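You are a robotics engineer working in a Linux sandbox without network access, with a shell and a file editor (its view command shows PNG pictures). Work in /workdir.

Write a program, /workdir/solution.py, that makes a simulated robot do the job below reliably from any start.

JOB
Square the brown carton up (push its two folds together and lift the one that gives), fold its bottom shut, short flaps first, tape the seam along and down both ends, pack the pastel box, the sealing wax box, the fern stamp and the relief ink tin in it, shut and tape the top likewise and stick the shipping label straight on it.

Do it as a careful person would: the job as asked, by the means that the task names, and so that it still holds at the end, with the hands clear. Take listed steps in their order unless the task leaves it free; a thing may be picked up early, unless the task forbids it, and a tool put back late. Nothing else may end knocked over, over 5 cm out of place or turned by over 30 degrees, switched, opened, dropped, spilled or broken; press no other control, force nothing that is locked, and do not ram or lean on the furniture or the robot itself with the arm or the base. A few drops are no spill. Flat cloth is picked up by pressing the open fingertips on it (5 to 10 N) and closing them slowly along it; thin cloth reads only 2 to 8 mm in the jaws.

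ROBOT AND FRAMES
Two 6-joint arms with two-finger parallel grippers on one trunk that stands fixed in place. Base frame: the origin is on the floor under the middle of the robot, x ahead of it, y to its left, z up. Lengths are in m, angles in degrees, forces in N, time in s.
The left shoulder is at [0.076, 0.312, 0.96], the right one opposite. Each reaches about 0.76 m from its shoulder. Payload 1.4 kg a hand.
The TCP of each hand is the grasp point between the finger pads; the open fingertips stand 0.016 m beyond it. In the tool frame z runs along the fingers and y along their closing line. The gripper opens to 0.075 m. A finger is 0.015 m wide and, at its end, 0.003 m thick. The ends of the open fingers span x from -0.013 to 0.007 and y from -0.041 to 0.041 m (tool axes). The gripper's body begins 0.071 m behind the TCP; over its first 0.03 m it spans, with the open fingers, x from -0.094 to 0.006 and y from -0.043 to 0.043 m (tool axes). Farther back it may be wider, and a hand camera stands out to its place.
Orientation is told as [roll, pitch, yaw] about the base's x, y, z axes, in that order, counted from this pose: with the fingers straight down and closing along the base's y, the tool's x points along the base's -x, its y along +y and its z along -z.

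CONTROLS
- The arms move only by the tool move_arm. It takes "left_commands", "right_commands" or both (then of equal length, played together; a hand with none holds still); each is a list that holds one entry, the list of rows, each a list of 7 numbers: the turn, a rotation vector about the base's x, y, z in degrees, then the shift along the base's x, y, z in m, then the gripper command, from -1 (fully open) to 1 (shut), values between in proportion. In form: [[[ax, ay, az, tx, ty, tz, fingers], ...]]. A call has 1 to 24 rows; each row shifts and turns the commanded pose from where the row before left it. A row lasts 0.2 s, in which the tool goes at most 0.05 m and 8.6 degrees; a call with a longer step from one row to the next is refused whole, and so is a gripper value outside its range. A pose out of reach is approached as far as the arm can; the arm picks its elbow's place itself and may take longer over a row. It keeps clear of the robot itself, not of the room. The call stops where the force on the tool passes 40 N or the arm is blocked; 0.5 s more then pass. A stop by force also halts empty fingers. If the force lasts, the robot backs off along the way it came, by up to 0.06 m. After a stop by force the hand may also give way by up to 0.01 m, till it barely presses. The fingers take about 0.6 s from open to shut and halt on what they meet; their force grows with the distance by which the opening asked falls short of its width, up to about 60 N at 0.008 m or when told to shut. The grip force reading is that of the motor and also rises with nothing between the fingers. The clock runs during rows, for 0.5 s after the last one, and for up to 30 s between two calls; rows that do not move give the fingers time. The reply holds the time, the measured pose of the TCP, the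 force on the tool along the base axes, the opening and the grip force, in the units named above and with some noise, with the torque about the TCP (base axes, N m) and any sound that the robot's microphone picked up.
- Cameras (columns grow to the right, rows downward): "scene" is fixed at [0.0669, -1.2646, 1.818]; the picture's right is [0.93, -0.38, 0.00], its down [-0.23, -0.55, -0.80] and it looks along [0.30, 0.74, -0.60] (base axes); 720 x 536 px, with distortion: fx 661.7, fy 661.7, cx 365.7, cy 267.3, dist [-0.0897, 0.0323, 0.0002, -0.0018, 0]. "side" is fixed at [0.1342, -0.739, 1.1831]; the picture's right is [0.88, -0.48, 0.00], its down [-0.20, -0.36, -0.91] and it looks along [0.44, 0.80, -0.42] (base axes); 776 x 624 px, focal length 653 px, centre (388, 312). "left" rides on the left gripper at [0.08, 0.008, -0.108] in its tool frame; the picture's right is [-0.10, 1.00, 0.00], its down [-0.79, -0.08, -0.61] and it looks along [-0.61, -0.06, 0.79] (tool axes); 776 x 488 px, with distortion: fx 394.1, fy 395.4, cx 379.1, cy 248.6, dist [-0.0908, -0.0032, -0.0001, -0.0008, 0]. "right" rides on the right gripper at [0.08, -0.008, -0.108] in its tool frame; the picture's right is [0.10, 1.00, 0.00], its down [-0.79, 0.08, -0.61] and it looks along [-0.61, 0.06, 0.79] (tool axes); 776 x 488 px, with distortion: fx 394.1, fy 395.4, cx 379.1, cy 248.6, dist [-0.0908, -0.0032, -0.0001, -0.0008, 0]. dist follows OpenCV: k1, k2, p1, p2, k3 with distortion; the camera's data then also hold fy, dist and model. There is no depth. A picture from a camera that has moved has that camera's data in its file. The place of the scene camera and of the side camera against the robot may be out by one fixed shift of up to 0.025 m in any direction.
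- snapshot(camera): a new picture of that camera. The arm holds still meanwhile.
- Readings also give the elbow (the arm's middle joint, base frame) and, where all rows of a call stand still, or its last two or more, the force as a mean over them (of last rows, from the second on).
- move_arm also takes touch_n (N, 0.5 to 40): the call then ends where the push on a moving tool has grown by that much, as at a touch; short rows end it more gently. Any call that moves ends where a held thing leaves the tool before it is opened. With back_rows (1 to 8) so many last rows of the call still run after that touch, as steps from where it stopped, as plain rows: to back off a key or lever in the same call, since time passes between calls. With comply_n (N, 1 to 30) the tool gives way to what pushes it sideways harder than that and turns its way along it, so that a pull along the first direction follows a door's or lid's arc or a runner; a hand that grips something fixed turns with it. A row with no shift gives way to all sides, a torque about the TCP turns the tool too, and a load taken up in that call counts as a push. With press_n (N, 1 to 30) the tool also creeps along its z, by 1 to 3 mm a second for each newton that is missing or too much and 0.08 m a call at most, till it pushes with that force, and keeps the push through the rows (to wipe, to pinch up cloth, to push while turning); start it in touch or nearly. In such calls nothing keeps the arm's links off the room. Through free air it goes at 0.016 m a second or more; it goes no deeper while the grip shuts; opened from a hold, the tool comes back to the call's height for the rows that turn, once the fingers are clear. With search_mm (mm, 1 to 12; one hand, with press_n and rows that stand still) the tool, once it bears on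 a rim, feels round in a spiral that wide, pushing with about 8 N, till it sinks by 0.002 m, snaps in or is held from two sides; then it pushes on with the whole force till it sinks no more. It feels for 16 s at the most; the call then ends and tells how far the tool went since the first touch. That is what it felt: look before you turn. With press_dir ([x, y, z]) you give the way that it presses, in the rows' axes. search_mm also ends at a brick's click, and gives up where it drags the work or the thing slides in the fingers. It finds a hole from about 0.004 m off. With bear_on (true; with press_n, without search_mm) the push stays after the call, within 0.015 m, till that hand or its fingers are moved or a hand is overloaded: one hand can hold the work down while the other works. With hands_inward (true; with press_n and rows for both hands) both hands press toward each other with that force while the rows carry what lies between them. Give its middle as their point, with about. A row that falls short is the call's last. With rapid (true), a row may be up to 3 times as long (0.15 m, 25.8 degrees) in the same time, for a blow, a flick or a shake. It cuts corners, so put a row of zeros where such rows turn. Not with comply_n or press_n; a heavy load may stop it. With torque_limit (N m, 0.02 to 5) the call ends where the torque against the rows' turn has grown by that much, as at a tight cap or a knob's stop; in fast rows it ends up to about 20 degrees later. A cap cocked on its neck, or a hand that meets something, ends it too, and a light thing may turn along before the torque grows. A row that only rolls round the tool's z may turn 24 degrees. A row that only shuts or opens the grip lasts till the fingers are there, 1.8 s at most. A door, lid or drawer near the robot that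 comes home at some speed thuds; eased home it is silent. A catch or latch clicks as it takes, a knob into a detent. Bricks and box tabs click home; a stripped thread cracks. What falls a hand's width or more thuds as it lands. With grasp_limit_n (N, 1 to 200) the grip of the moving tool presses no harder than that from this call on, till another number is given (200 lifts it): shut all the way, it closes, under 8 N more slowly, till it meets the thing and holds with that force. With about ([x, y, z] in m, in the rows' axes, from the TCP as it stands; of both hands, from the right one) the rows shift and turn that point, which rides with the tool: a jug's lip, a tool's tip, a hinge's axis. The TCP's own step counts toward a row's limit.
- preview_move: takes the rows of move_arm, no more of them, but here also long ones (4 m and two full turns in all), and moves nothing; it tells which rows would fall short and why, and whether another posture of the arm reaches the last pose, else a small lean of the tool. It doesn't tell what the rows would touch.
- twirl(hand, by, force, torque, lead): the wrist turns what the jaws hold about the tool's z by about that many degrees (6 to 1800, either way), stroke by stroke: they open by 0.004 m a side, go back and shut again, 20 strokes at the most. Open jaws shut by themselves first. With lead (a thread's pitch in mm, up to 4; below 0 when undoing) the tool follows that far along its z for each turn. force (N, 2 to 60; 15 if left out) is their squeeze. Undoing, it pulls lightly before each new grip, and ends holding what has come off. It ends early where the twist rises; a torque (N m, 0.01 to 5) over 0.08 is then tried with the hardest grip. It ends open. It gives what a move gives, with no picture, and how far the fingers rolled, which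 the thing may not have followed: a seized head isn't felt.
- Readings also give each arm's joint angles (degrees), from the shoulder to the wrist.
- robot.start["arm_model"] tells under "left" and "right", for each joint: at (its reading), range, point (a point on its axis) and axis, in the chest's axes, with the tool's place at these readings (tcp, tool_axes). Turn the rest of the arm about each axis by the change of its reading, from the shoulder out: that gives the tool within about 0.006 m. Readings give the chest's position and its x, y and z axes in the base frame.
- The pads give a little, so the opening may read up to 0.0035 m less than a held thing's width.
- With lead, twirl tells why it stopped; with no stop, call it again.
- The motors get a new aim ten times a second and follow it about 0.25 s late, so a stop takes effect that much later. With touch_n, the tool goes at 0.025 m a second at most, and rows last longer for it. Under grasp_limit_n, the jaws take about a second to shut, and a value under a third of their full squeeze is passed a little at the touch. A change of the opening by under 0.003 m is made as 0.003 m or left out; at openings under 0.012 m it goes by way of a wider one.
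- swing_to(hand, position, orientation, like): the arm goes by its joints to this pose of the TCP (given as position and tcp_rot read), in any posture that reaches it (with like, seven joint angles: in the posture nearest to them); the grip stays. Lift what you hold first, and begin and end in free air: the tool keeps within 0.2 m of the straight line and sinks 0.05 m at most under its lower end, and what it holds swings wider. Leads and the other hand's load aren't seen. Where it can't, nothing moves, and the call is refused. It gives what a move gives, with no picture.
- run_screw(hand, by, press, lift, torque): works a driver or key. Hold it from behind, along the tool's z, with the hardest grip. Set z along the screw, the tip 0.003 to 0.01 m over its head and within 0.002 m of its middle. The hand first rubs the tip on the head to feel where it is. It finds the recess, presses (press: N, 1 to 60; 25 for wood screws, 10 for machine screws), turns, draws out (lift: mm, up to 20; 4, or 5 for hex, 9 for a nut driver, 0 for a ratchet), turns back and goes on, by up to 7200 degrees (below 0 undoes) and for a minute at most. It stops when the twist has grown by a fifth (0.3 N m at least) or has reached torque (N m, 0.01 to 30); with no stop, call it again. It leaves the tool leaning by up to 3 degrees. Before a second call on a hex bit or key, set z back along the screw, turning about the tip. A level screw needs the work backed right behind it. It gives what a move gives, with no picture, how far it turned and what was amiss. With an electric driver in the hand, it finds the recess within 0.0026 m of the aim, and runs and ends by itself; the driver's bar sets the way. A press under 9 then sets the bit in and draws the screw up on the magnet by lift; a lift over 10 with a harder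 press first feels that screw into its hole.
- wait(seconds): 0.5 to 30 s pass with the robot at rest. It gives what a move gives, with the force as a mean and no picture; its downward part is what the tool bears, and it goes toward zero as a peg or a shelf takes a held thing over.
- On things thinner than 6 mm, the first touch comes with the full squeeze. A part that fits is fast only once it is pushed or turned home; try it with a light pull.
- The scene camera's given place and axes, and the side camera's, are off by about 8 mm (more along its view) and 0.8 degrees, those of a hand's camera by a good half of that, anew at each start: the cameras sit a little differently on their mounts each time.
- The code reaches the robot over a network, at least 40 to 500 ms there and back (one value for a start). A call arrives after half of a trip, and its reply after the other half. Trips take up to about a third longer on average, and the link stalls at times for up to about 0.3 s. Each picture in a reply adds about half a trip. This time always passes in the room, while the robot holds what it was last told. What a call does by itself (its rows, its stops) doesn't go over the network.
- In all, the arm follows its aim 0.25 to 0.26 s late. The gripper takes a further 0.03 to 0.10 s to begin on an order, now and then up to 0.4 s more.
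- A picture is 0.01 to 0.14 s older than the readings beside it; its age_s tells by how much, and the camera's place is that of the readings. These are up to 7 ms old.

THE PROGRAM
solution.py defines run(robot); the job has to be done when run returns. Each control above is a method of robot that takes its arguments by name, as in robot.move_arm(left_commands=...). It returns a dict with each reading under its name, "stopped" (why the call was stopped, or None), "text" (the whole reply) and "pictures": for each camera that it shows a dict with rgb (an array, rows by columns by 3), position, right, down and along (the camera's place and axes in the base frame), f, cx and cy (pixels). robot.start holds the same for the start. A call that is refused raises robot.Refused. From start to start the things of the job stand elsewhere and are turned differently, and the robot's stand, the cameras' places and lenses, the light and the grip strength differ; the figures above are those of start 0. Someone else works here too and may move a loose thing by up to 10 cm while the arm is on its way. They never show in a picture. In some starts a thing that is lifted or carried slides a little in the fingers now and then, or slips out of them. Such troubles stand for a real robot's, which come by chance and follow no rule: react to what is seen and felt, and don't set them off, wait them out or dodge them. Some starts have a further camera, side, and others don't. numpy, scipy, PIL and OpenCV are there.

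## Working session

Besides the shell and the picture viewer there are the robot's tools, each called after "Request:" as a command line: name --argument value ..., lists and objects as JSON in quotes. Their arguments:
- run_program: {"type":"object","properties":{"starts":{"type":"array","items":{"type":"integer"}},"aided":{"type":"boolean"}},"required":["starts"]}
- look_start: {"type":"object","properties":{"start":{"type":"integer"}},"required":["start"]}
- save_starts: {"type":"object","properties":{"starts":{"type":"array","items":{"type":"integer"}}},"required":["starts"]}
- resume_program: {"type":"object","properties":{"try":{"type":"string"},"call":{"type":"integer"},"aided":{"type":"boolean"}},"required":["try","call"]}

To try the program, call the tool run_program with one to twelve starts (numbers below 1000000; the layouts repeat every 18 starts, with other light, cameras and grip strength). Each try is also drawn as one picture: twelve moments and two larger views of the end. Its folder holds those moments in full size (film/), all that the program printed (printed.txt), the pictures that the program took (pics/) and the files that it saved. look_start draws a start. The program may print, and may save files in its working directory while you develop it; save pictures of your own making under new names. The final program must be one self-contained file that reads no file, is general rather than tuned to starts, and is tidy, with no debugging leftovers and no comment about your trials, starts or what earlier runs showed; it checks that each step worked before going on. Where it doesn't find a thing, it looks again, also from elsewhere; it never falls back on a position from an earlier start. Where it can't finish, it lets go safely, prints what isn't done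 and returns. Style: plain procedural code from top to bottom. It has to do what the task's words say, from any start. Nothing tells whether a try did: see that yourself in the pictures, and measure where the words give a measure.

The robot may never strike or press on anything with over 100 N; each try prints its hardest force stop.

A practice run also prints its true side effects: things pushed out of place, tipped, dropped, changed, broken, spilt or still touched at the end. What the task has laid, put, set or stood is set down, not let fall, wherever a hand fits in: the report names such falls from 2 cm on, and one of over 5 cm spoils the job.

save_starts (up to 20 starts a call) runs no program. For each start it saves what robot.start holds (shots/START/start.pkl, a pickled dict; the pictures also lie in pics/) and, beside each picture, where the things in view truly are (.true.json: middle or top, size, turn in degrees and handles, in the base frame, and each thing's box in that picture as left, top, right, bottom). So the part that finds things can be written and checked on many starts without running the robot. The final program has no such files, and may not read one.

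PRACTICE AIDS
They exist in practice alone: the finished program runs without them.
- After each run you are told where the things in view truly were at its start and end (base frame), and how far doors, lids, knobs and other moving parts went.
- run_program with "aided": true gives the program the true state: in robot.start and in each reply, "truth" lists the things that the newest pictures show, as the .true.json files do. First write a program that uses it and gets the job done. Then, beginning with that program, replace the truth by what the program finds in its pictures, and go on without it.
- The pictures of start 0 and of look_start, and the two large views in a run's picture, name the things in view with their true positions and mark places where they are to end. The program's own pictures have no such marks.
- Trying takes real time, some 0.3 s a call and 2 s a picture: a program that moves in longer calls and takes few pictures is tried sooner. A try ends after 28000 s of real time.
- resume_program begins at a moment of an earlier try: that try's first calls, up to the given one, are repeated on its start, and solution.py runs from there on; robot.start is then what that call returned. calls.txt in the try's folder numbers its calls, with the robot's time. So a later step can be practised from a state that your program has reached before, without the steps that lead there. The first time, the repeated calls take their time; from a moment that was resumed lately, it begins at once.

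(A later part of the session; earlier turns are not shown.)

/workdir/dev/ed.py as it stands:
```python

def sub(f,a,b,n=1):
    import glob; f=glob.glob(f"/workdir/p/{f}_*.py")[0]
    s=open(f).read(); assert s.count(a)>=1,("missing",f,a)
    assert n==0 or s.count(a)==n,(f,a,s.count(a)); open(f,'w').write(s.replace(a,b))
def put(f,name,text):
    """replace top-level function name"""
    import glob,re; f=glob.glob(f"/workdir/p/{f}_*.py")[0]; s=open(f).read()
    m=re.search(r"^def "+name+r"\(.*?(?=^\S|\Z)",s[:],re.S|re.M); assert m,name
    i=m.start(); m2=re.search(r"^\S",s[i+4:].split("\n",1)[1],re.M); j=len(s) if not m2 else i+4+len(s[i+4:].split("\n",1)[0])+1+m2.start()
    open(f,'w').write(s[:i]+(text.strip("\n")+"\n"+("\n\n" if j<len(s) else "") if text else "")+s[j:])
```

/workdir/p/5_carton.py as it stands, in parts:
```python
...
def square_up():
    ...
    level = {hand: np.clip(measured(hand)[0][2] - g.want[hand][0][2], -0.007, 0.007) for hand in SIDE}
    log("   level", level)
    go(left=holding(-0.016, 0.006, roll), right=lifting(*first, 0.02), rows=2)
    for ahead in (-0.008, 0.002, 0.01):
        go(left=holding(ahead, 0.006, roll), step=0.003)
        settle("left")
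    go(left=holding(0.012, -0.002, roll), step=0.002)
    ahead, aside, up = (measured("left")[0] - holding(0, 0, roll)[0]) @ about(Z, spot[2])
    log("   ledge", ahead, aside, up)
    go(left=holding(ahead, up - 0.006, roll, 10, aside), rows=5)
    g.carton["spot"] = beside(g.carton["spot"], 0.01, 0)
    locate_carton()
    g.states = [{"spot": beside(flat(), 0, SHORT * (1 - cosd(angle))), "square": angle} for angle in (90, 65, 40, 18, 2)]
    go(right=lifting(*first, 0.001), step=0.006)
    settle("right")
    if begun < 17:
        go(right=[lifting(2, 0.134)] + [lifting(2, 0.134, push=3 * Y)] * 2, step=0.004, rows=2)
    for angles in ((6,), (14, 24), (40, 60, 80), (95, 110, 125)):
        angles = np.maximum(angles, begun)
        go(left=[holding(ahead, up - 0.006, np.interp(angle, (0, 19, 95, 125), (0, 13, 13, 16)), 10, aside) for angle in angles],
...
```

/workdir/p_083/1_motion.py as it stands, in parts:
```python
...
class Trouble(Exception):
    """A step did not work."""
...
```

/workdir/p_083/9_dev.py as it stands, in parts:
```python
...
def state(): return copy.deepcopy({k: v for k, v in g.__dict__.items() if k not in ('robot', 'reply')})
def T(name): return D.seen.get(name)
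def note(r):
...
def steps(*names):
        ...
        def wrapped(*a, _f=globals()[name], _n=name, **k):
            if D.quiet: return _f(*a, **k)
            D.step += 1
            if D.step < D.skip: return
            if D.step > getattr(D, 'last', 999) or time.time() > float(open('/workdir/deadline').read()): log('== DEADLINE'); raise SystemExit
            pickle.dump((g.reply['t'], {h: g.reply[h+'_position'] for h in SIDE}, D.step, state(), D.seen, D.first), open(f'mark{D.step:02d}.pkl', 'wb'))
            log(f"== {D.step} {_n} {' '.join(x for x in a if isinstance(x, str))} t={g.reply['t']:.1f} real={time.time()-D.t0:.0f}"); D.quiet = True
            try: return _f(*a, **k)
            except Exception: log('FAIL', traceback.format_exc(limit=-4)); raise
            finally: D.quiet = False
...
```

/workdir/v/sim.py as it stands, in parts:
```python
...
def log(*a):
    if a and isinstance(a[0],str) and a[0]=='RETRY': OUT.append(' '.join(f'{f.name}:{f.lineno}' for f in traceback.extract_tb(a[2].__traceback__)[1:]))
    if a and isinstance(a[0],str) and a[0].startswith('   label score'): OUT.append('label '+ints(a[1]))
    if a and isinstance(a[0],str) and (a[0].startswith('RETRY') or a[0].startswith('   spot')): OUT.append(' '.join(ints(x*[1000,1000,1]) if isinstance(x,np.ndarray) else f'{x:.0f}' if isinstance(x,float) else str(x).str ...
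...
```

View /workdir/view/t2.jpg

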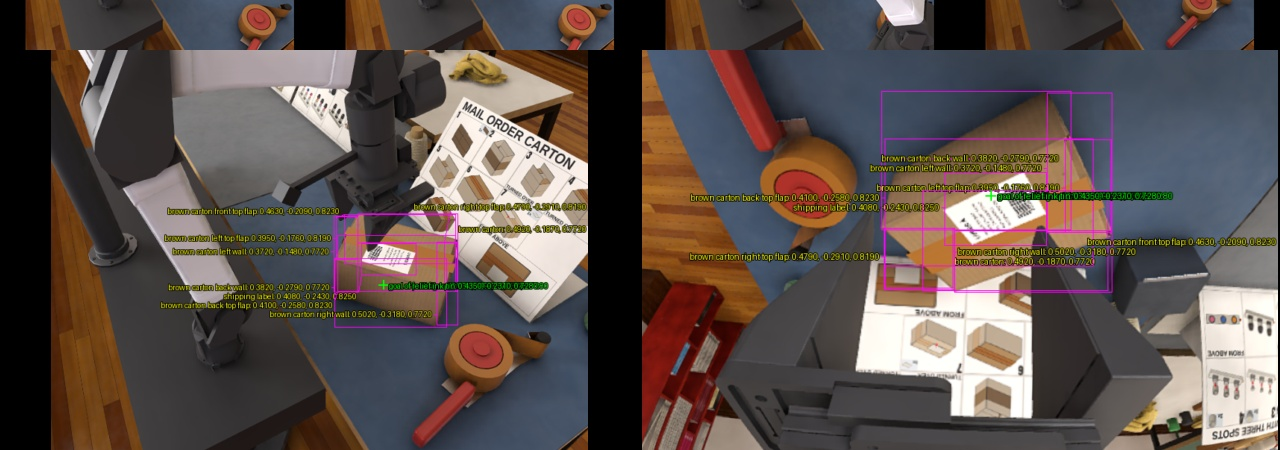

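```bash
cd /workdir; sed -n 172,206p runs/083_start48/log.txt | grep -v "^      est\|^    [a-z~^]\|^     *[~^]\|shot" | cut -c1-170; grep -h "   ledge" runs/08*_start*/log.txt runs/07[5-9]*/log.txt | awk '{printf "%.1f,%.1f,%.1f  ", $2*1000,$3*1000,$4*1000}'; cat dev/mk; cat x/all.py
```

```text
   LOCATED 474,-315,-16 sq2 fl0,0,0,0 moved5 err -1,2,-0.1 th2
t309.0 L 353,-208,747 e-4,-1,-1/0 F1,-1,-2 m12 R 330,-461,757 e1,2,-3/0 F0,0,1 m44 w43.7  | c475,-317,726 psi-16 th2 
t309.8 L 360,-207,748 e3,0,-1/0 F0,0,0 m12 R 326,-460,757 e-2,2,-2/1 F0,-1,1 m44 w43.7 
t310.6 R 330,-463,760 e2,-1,0/0 F0,-1,1 m44 w43.7 
t311.4 L 356,-207,747 e-1,1,-1/0 F0,0,0 m12 
t312.6 L 353,-205,736 e-4,2,0/1 F1,-1,-2 m12 R 331,-466,751 e3,-3,4/1 F0,0,-2 m44 w43.7 
   level {'left': np.float64(2.1461267923017502e-05), 'right': np.float64(0.003527889025685349)}
t313.6 L 354,-206,738 e-3,2,-4/1 F0,0,1 m12 R 330,-464,770 e1,-1,-1/0 F0,0,1 m44 w43.7 
t314.8 L 363,-211,744 e-1,-2,2/1 F0,1,1 m10 
t315.6 L 365,-208,740 e1,1,-2/1 F0,0,0 m10 
t316.4 L 365,-207,738 e0,3,-5/1 F0,1,1 m10 
t317.2 L 366,-210,744 e2,0,2/0 F-1,1,2 m10 
t318.6 L 374,-210,740 e0,2,-2/0 F0,0,1 m7 
t319.4 L 376,-214,743 e2,-2,1/0 F0,0,0 m7  | c476,-317,726 psi-16 th2 
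t320.2 L 373,-213,742 e-1,0,-1/0 F0,0,1 m7 
t321.4 L 380,-216,746 e-2,-2,3/0 F0,0,0 m4  | c477,-317,726 psi-16 th2 
t322.2 L 381,-217,745 e-1,-2,3/0 F1,-1,-2 m4  | c477,-318,726 psi-16 th2 
t323.0 L 383,-217,746 e1,-2,3/0 F1,-1,-3 m4 
t323.8 L 383,-217,745 e1,-2,3/1 F1,-1,-3 m4  | c478,-318,726 psi-16 th2 
t325.4 L 386,-220,745 e2,-5,10/1 F1,-1,-3 m3  | c481,-321,726 psi-16 th2 
   ledge 0.014986661083474621 -0.004268309586278475 0.008217792700811799
t327.0 L 383,-220,742 e-3,0,3/0 F1,-1,-11 m1 
   fit [47 98 59] [ 7 90 54] 0.74
   fit [47 98 59] [ 7 89 54] 0.74
   LOCATED 480,-318,-16 sq2 fl0,0,0,0 moved4 err -1,3,0.2 th2
t332.6 R 335,-466,751 e1,-1,0/0 F0,0,1 m43 w43.7 
t335.4 R 342,-445,752 e2,-3,2/1 F1,3,0 m46 w44.2 
t336.4 L 380,-221,743 e-4,-1,5/0 F2,-1,-10 m7 R 343,-443,754 e2,-3,-5/1 F0,4,2 m46 w44.2 
t338.3 L 382,-218,752 e0,1,15/1 F4,-4,-13 m16 R 353,-440,790 e10,-10,-9/3 F-1,4,4 m46 w44.5  | c488,-316,745 psi-14 th2 tilt5 bb-3 fb-4 lb4 rb3
t342.4 L 397,-212,772 e15,7,35/6 F6,-9,-19 m16 R 404,-413,859 e29,-76,-17/19 F-1,15,1 m36 w45.2  | c517,-291,782 psi-7 th2 tilt18 bb-6 fb-7 lb7 rb6
t346.1 L 428,-140,761 e46,79,24/22 F4,-15,-21 m18 R 429,-335,824 e24,-92,-31/21 F0,21,1 m39 w45.8  | c548,-217,765 psi-10 th2 tilt11 bb-8 fb-10 lb10 rb8
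t347.3 L 372,-214,755 e-5,4,7/2 F4,-5,-6 m19  | c543,-192,784 psi-22 th2 tilt20 
9.5,1.5,2.4  11.8,-4.3,3.5  12.5,-2.5,2.8  11.0,-2.4,2.4  12.0,-0.0,2.8  11.4,-0.2,1.8  11.6,-0.1,2.6  12.7,-2.7,2.9  12.8,0.2,2.9  11.4,-2.4,2.7  10.5,-2.1,3.4  11.8,0.7,2.6  15.0,-4.3,8.2  14.0,-1.4,2.7  12.0,-2.6,3.8  13.6,-4.0,4.1  12.3,-0.4,2.1  10.9,-0.8,2.3  9.5,-0.6,3.1  11.9,-1.9,3.0  14.2,-3.7,3.4  #!/bin/bash
# dev/mk [extra file]: dev build; dev/mk final: final build
cd /workdir
if [ "$1" = final ]; then cat p/[1-8]_*.py > solution.py; else cat p/[1-8]_*.py p/9_dev.py ${1:+x/$1.py} > solution.py; fi
python3 -m py_compile solution.py
steps(*STEPS)
```

```bash
cd /workdir; cat > /tmp/e.py <<'E'
exec(open('/workdir/dev/ed.py').read())
sub(5,'''    log("   ledge", ahead, aside, up)
''','''    log("   ledge", ahead, aside, up)
    if up > 0.006:
        raise Trouble("the left fingers are not on the lower layer")
''')
E
python3 /tmp/e.py; grep -n "^---\|DONE\|Giv\|GIV\|rror" /tmp/sim_all.txt | tr '\n' ' '; cat p/4_goods.py | sed -n 95,159p; cat v/sim.py; cat v/top.py | head -30; python3 -c "
import cv2,numpy as np
ims=[cv2.imread(f'/workdir/shots/{s}/pics/000_scene.png') for s in (13,17)]
cv2.imwrite('/workdir/view/t2.jpg',np.hstack(ims))"
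```

```text
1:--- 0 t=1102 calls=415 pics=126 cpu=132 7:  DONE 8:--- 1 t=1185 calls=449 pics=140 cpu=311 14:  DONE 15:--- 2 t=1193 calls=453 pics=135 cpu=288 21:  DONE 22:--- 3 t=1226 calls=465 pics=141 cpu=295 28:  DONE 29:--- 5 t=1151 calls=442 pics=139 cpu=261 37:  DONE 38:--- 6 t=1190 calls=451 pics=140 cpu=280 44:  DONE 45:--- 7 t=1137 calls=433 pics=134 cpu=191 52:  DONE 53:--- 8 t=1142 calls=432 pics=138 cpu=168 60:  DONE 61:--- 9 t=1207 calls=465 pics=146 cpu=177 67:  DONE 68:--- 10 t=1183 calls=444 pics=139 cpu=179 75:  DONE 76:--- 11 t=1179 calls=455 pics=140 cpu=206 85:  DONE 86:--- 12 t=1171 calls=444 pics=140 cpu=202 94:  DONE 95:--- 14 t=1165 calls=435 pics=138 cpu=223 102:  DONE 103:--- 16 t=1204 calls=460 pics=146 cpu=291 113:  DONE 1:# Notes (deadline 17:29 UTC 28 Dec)
    hand, name = g.held.hand, g.held.name
    carry(raised(pose, 0.035))
    go(**{hand: raised(pose, -0.001)}, step=0.012)
    let_go()
    g.goods[name] = spot
    go(**{hand: raised(pose, 0.045)}, step=0.025)


def put_back(tips):
    """Sets what is held down where it was taken.  If it has left the hand at its place in tips, finds it again."""
    held = g.held
    if held and opening(held.hand) > held.width - 0.006:
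        set_down(held.spot, held.pose)
    elif held:
        g.held, g.carried[held.hand] = None, np.zeros((0, 4))
        if g.carton["lying"] or (np.abs(within(g.carton["spot"], tips[held.hand])[:2]) > (0.06, 0.095)).any():
            g.goods[held.name] = spot = np.r_[tips[held.hand][:2], held.spot[2]]
            g.goods[held.name] = seek(partial(find_top, held.name), held.hand, spot, 0.13)


def free_spots(hand, name, spots):
    """Scores of spots as places to set one of the goods down."""
    corners = at(spots[:, None], options((-0.5, 0, 0.5), (-0.5, 0.5), [0.3]).T * GOODS[name])
    gap = distance(corners, surroundings([name]) + carton_solids()).min(1)
    return np.minimum(400 * (gap - 0.025), 400 * (within(g.table, corners)[..., 0].min(1) - 0.015))


def shift():
    """Sets one of the goods down where the left hand can take it: if the left hand does so, out of the way."""
    ways = [(min(grips(hand, name, g.goods[name])[1].max(), 1.5 + 4 * (hand == "left")), g.goods[name][1], hand, name)
            for name in waiting() for hand in SIDE]
    if not ways:
        return
    hand, name = max(ways)[2:]
    other = OTHER[hand]
    if g.want[other][0][1] * SIDE[other] < 0.28:
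        park(other)
    pick(hand, name)
    turn, lean, tilt = g.held.grip
    x, y, yaw = options(np.arange(0.24, 0.62, 0.025), np.arange(0.21, 0.56, 0.03) if hand == "left" else np.arange(-0.2, 0.1, 0.025),
                        (-30, -15, 0, 15, 30))
    spots = vector(x, y, yaw + azimuth(vector(x, y, 0) - shoulder(hand)))
    score = free_spots(hand, name, spots)
    spots, score = spots[score > 0], score[score > 0]
    pose = grip_pose(name, spots, 0, lean, tilt)
    score = np.minimum(score, rate([{hand: pose}, {hand: raised(pose, 0.035)}], surroundings([name]), TABLE_TOP, 0.075))
    spots, score = spots[np.argsort(-score)[:150]], np.sort(score)[::-1][:150]
    score = np.minimum(score, grips("left", name, spots, hand == "left")[1].max(1))
    aside = np.abs(wrap(spots[:, 2] - azimuth(origin(spots) - shoulder(hand))))
    spot = best(spots, np.where(score > 0, np.minimum(score, 6) + 6 - 12 * np.abs(spots[:, 1] - 0.3) - 0.02 * aside, -1), "set the " + name + " down")
    set_down(spot + 90 * Z * (turn % 180 == 90), grip_pose(name, spot, 0, lean, tilt))


def waiting():
    """The goods that do not yet lie ready for packing."""
    return [name for name, spot in g.goods.items() if spot[1] < 0.2 or grips("left", name, spot, True)[1].max() < 1]


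def clear_goods():
    """Moves the goods out of the carton's way, to where the left hand can take them for packing."""
    for _ in range(12):
        if not waiting():
            return
        attempt(shift)
    raise Trouble("the goods are in the way")
# dry run of the whole job with an ideal arm: v/sim.py layouts
exec(open('/workdir/v/lay.py').read()); import traceback
VERB=os.environ.get('V'); ints=lambda v:','.join(str(int(round(x))) for x in v); true_roller=lambda:''
T=lambda n:{'centre':np.zeros(3),'tilt':0}
def log(*a):
    if a and isinstance(a[0],str) and a[0]=='RETRY': OUT.append(' '.join(f'{f.name}:{f.lineno}' for f in traceback.extract_tb(a[2].__traceback__)[1:]))
    if a and isinstance(a[0],str) and a[0].startswith('   label score'): OUT.append('label '+ints(a[1]))
    if a and isinstance(a[0],str) and (a[0].startswith('RETRY') or a[0].startswith('   spot')): OUT.append(' '.join(ints(x*[1000,1000,1]) if isinstance(x,np.ndarray) else f'{x:.0f}' if isinstance(x,float) else str(x).strip() for x in a))
class Mock:
    class Refused(Exception): pass
    def __init__(o,st): o.start=st; o.r=dict(st); o.r['text']=''; o.r['stopped']=None; o.n=0
    def move_arm(o,**k):
        for h in SIDE:
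            if h+'_commands' in k:
                p,R=forward(h,g.q[h])[:2]; o.r[h+'_position']=p; o.r[h+'_tcp_rot']=Rotation.from_matrix(R@DOWN).as_euler('xyz',degrees=True); n=len(k[h+'_commands'][0]); o.r[h+'_grip_width']=g.jaws[h] or 0.03*(k.get('grasp_limit_n')==18 or o.r[h+'_grip_width']==0.03 or (h=='right' and bool(g.grip)))
        o.r['t']+=0.2*n+1; o.n+=1; return dict(o.r)
    def wait(o,seconds): o.r['t']+=seconds; return dict(o.r)
def shoot(c): g.robot.r['t']+=0.8; PICS.append(c); return {}
def survey(): g.eye=np.array(g.robot.start['pictures']['scene']['position']); park('left','right')
_rt=run_tape
def run_tape(l): _rt(l); g.taped=True
_mg=move_gun
def move_gun(goal):
    if VERB: OUT.append(f'move_gun {g.gun} {goal} reach {gun_reach(g.gun, TAPING_GRIP)}')
    _mg(goal)
def holds(*a): pass
def fit_carton(pictures,reach,state): return 1,{**g.carton,**state}
def fit_gun(p,spot): return spot
def find_gun(p,spot,half): return beside(spot,*-HUB[:2])
def find_top(name,p,spot,half,base=0): return spot.copy()
def label_turn(): shoot('right'); return 0
def roll_shift(): shoot("right"); return 0
def force(h): return g.want[h][2]
W={}
def worst(k,v,lim):
    if v<lim and v<W.get(k,(9e9,))[0]: W[k]=(v,next(f'{f.name}:{f.lineno}' for f in traceback.extract_stack()[::-1] if '/p/' in f.filename and '1_motion' not in f.filename and f.name not in('act','approach','roll','look')))
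_send=send
def send(commands,**k):
    cur=dict(g.command)
    for poses in zip(*commands.values()):
        cur.update(zip(commands,poses)); B={h:balls(h,cur[h]) for h in SIDE}
        n={h:29 for h in SIDE}; worst('arms',1000*apart(*[(B[h][0][:29],B[h][1][:29]) for h in SIDE]),ARMS)
        for h in commands:
            worst('ease'+h[0],slack(inverse(h,*cur[h])+[0,0,4,0,0,0]),0.5); P,r=B[h]
            worst('trunk'+h[0],1000*(distance(P,TRUNK)-r-np.clip(0.06-1.5*r,-0.005,0.013))[5:].min(),0)
            worst('things'+h[0],1000*(distance(P,surroundings(BUT))-r).min(),0)
    _send(commands,**k)
ARMS=15
_route=route
def route(*a):
    r=_route(*a); worst('lack'+a[0][0],-1000*r[0],-12); return r
depth=[0]; BUT=[]
def step(name):
    f=globals()[name]
    def w(*a,**k):
        if depth[0]: return f(*a,**k)
        depth[0]+=1; W.clear(); t=g.robot.r['t']; BUT[:]={'clear_goods':list(GOODS),'pack':list(GOODS),'ready_gun':['gun'],'return_gun':['gun'],'tape_seam':['gun'],'stow_gun':['gun'],'stick_label':['feeder']}.get(name,[])
        try: return f(*a,**k)
        finally:
            depth[0]-=1
            if W or VERB: OUT.append(f'{name}[{g.robot.r["t"]-t:.0f}s] '+' '.join(f'{k}{v:.0f}@{w}' for k,(v,w) in W.items()))
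    w.__name__=name; globals()[name]=w
for n in 'clear_goods ready_gun square_up lay_for_standing stand_up turn_to fold_short_flaps fold_long_flaps slide_to tape_seam stow_gun topple pack return_gun stick_label press_label'.split(): step(n)
print=lambda *a,_p=print:None
for s in map(int,sys.argv[1:]):
    OUT=[]; PICS=[]; layout(s); g.robot=Mock(g.robot.start); g.reply=dict(g.robot.r); t=time.time()
    g.to_do=["squaring the carton up", "shutting and taping its bottom", *("packing the " + name for name in SLOTS), "shutting and taping its top", "sticking the label on"]
    try: (eval(os.environ['PRE']) if 'PRE' in os.environ else job()); OUT.append('DONE')
    except (Trouble,GiveUp) as e: OUT.append('GAVE UP '+str(e))
    except Exception: OUT.append(traceback.format_exc(limit=-3))
    if not VERB: OUT=[o for o in OUT if not(o.startswith('spot') and float(o.split()[-1])>=3)]
    sys.stdout.write(f'--- {s} t={g.robot.r["t"]:.0f} calls={g.robot.n} pics={len(PICS)} cpu={time.time()-t:.0f}\n'+''.join('  '+o+'\n' for o in OUT))
exec(open('/workdir/v/lay.py').read())
def draw(name=None,extra=()):
    im=np.full((520,760,3),255,np.uint8); px=lambda P:np.int32(np.c_[380-(P[...,1].ravel())*520,470-P[...,0].ravel()*520])
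    for x in np.arange(0,0.9,0.1): cv2.line(im,(0,int(470-x*520)),(760,int(470-x*520)),(230,230,230)); cv2.putText(im,f'{x:.1f}',(2,int(470-x*520)),0,0.4,(0,0,0))
    for y in np.arange(-0.7,0.71,0.1): cv2.line(im,(int(380-y*520),0),(int(380-y*520),520),(230,230,230)); cv2.putText(im,f'{y:.1f}',(int(380-y*520)-10,515),0,0.4,(0,0,0))
    cv2.polylines(im,[px(at(g.table,vector(np.array([0.6,0,0,0.6]),np.array([0,0,0.9,0.9]),0)))],False,(255,100,0),2)
    cv2.polylines(im,[px(at(g.board,vector(0,np.array([0,0.9]),0)))],False,(0,0,0),2)
    def box(s,c):
        m,R,h=s; P=m+options((-1,1),(-1,1),(-1,1)).T*h@R.T; cv2.polylines(im,[cv2.convexHull(px(P))],True,c,1)
    b=g.board; g.board=None
    for s in surroundings(): box(s,(0,0,200))
    g.board=b
    for s in carton_solids()+list(extra): box(s,(0,100,160))
    box(TRUNK[0],(100,100,100))
    for n,s in g.goods.items(): cv2.putText(im,n[:3],tuple(px(origin(s))[0]),0,0.4,(0,0,0))
    return im
if __name__=='__main__' and sys.argv[0].endswith('top.py'):
    ims=[]
    for s in map(int,sys.argv[1:]): layout(s); ims.append(draw()); print(s,g.table,g.board,g.carton['spot'],g.gun,g.feeder,g.goods)
    cv2.imwrite('/workdir/view/t2.jpg',np.hstack(ims))
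```

View /workdir/view/t2.jpg

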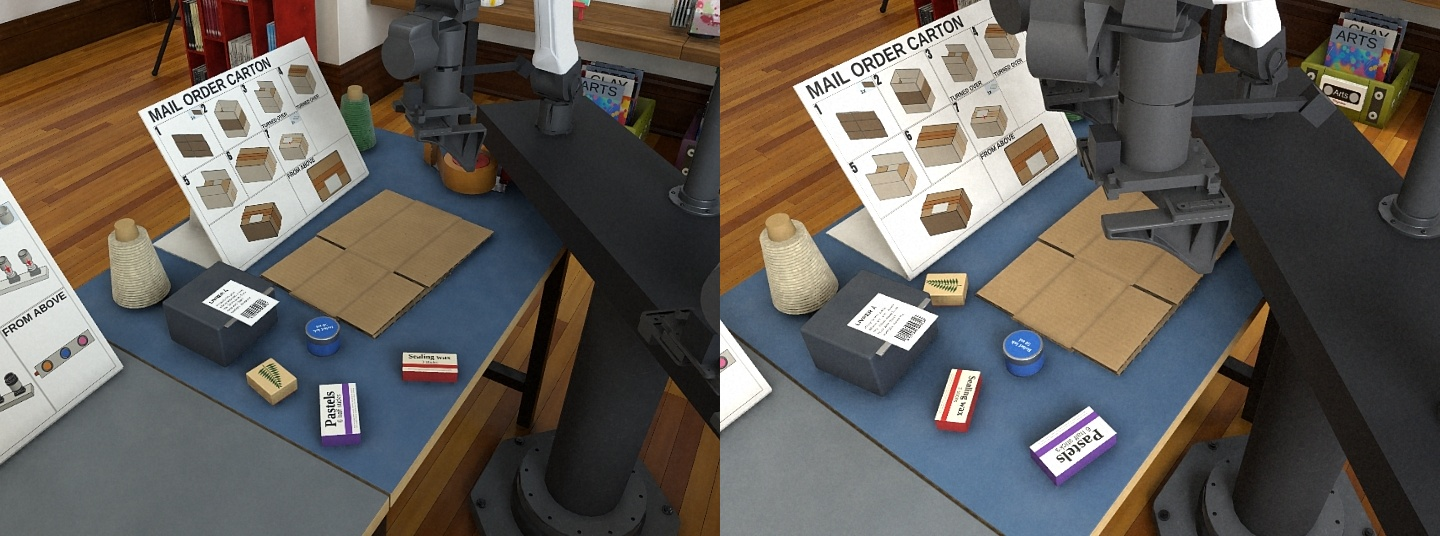

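```bash
cd /workdir; python3 v/top.py 13 17 15; cat v/lay.py | head -30; sed -n 59,85p p/2_vision.py; grep -n "^TRUNK" -A4 p/1_motion.py
```

```text
13 [ -0.009  -0.24  -43.5  ] [  0.312  -0.545 -43.5  ] [  0.428  -0.153 -52.   ] [ -0.035  -0.33  -30.   ] [  0.672   0.01  -45.   ] {'relief ink tin': array([0.563, 0.044, 6.   ]), 'pastel box': array([  0.566,   0.185, -98.   ]), 'sealing wax box': array([  0.429,   0.13 , 164.   ]), 'fern stamp': array([  0.644,   0.111, 122.   ])}
17 [  0.072  -0.073 -45.   ] [  0.378  -0.379 -45.   ] [  0.313  -0.13  -46.   ] [  0.015  -0.27  -30.   ] [  0.615   0.007 -35.   ] {'relief ink tin': array([  0.464,   0.035, -41.   ]), 'pastel box': array([ 0.423,  0.172, 30.   ]), 'sealing wax box': array([ 0.547,  0.087, 74.   ]), 'fern stamp': array([ 0.56 , -0.103, -9.   ])}
15 [ 0.237 -0.595  0.   ] [ 0.597 -0.595  0.   ] [  0.419  -0.234 -18.   ] [ 0.251 -0.533  8.119] [ 0.519  0.109 -7.   ] {'relief ink tin': array([   0.304,   -0.03 , -106.   ]), 'pastel box': array([  0.305,   0.122, -93.   ]), 'sealing wax box': array([0.306, 0.044, 2.   ]), 'fern stamp': array([ 0.411,  0.14 , -5.   ])}
exec(open('/workdir/v/lib.py').read())
D=SimpleNamespace(); log=lambda *a:None
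def layout(s):
    """world as in the truth; table, board and gun from the (uncalibrated) scene picture"""
    st=start(s); f=f'/tmp/lay{s}.pkl'; t=truth(s)
    if not os.path.exists(f):
        pics=[develop(st['pictures']['scene'],'scene')]; g.table,g.board=find_table(pics)
        if s==15: g.table=np.array([0.21,-0.57,0])
        fl=find_flat_carton(pics); g.carton={'spot':fl}
        c=t['brown carton']; sp=np.r_[(np.array(c['centre'])+0.07*about(Z,c['yaw'])[:,0])[:2],c['yaw']+90]; off=(sp-fl)*[1,1,0]
        gun=find_gun(pics,facing(0.24,-0.28)+10*Z,(0.26,0.22))
        if gun is None: print('no gun',s)
        if s in (13,17): gun=np.array([0.015,-0.27,-30])-off+(s==13)*np.array([-0.05,-0.06,0])
        pickle.dump((g.table+off,g.board+off,sp,None if gun is None else gun+off,off),open(f,'wb'))
    g.table,g.board,sp,g.gun,off=pickle.load(open(f,'rb')); g.home=g.gun
    g.carton={"spot":sp,"lying":True,"square":2,"foot":0,"flaps":np.zeros(4)}
    sp=lambda n:np.r_[t[n]['centre'][:2],t[n]['yaw']+90*(t[n]['size'][1]>t[n]['size'][0])]
    g.goods={n:sp(n) for n in GOODS}; g.feeder=sp('shipping label'); g.feeder[2]=wrap(g.feeder[2],180); return off
def surroundings(but=()):
    """All that stands on the table besides the carton, as solids."""
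    solids = [block(ZERO, (0.5, 0, 0.04), (1, 1.5, 0.04))]
    if g.feeder is not None:
        solids = [block(g.feeder, (0.045, 0, 0.037), (0.06, 0.058, 0.037)),
                  block(g.feeder, (-0.03, 0, 0.056), (0.015, 0.03, 0.021))] * ("feeder" not in but)
    if g.board is not None:
        tilt = about(Z, g.board[2]) @ about(Y, 30)
        solids.append((origin(g.board) + tilt @ [0.05, 0, 0.15], tilt, np.array([0.05, 1, 0.165])))
    if g.gun is not None and "gun" not in but:
        roll = beside(g.gun, *HUB[:2])
        solids += [block(roll + turn * Z, 0.029 * Z, (0.052, 0.021, 0.029)) for turn in range(0, 180, 45)]
        solids += [block(g.gun, (0.065, 0, 0.023), (0.065, 0.012, 0.023)),
                   block(g.gun, (0.27, -0.008, 0.03), (0.038, 0.037, 0.03))]
    for name, spot in g.goods.items():
        if name not in but:
            solids.append(block(spot, GOODS[name] * Z / 2, np.array(GOODS[name]) / 2))
    return solids


def everything():
    """All solids, with the carton in each of the states that it may be in."""
    return TABLE_TOP + surroundings() + [solid for state in g.states for solid in carton_solids(**state)]


# ---------------------------------------------------------------- seeing

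164:TRUNK = [(np.array([0.02, 0, 0.86]), np.eye(3), np.array([0.142, 0.42, 0.034])),
165-         (np.array([-0.02, 0, 1.0]), np.eye(3), np.array([0.06, 0.06, 0.6]))]
166-
167-
168-def shoulder(hand):
```

View /workdir/view/t2.jpg

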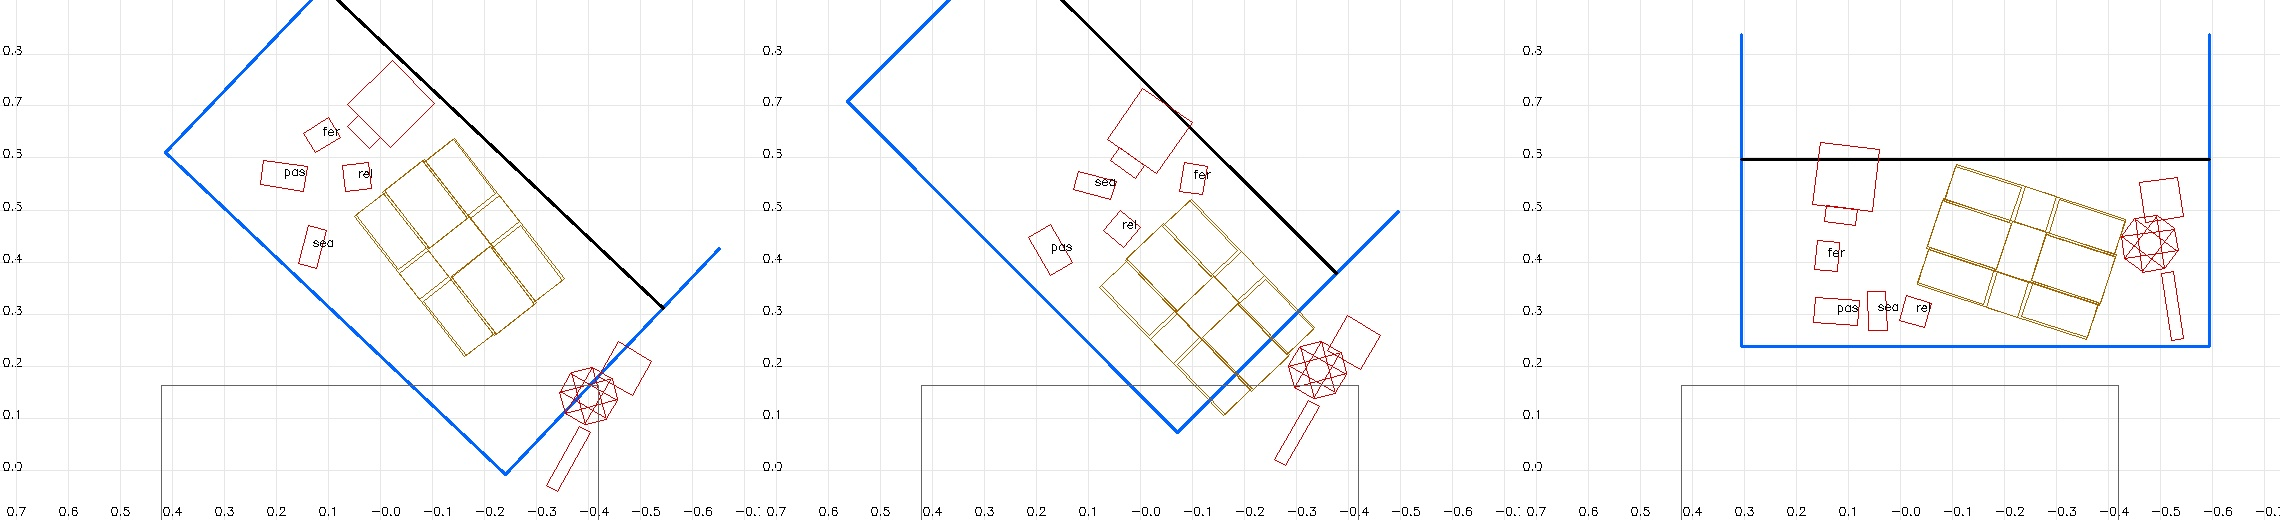

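```bash
cd /workdir; cat > dev/mk <<'E'
#!/bin/bash
# dev/mk [extra file]: dev build; dev/mk final: final build
cd /workdir
if [ "$1" = final ]; then cat p/[1-8]_*.py | grep -vE '^\s*(log\(|D\.plan)' > solution.py; else cat p/[1-8]_*.py p/9_dev.py ${1:+x/$1.py} | sed "s/DEADLINE_AT/$(cat deadline)/" > solution.py; fi
python3 -m py_compile solution.py
E
cat dev/go; sed -i "s|float(open('/workdir/deadline').read())|DEADLINE_AT|; s|^def T(name): return D.seen.get(name)|def T(name): return D.seen.get(name) or {'centre': np.zeros(3), 'tilt': 0}|" p/9_dev.py
sed -i 's/def find_top(name,p,spot,half,base=0)/def find_top(name,p,spot,half,base=0,span=0)/' v/sim.py
grep -n "log(" p/[1-8]*.py | grep -vE '^[^:]*:[0-9]+:\s*log\(' | grep -v "np.log"; dev/mk final; python3 -m pyflakes solution.py 2>&1 | head; grep -nE "\b(T|ints|true_roller|D)[(.]" solution.py | grep -v "\.T" | head; (python3 v/sim.py 15 > /tmp/s15.txt 2>&1 &) ; python3 v/sim.py 4 > /tmp/s4.txt 2>&1; sleep 5; cat /tmp/s4.txt /tmp/s15.txt
```

```text
#!/bin/bash
# dev/go minutes [x-name]: dev build with a wall-clock limit
cd /workdir; echo $(( $(date +%s) + 60*$1 )) > deadline; dev/mk ${2:-all}; date
python3.13: No module named pyflakes
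--- 4 t=1196 calls=464 pics=146 cpu=185
  fold_short_flaps[55s] arms4@fold_short_flaps:421
  fold_long_flaps[44s] arms13@swing_flaps:409
  fold_short_flaps[54s] arms3@fold_short_flaps:421
  spot tape the carton 440,-220,39 1
  fold_long_flaps[45s] arms14@swing_flaps:409
  spot tape the carton 440,-220,39 1
  label -2,10,-5,10,-9,10,-16,10,-24,10,-50,-15,-62,-23
  DONE
--- 15 t=1203 calls=460 pics=146 cpu=179
  spot square the carton up 430,-240,-5 -0
  fold_short_flaps[56s] arms4@fold_short_flaps:421
  fold_long_flaps[47s] arms13@swing_flaps:409
  fold_short_flaps[55s] arms3@fold_short_flaps:421
  spot tape the carton 440,-240,36 1
  fold_long_flaps[46s] arms7@swing_flaps:409
  spot tape the carton 440,-240,37 1
  label 1,-5,-2,-2,-3,5,0,10,7,10,3,10,-6,10
  DONE
```

```bash
cd /workdir; dev/go 72; grep -c "deadline" solution.py
```

```text
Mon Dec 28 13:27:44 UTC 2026
0
```

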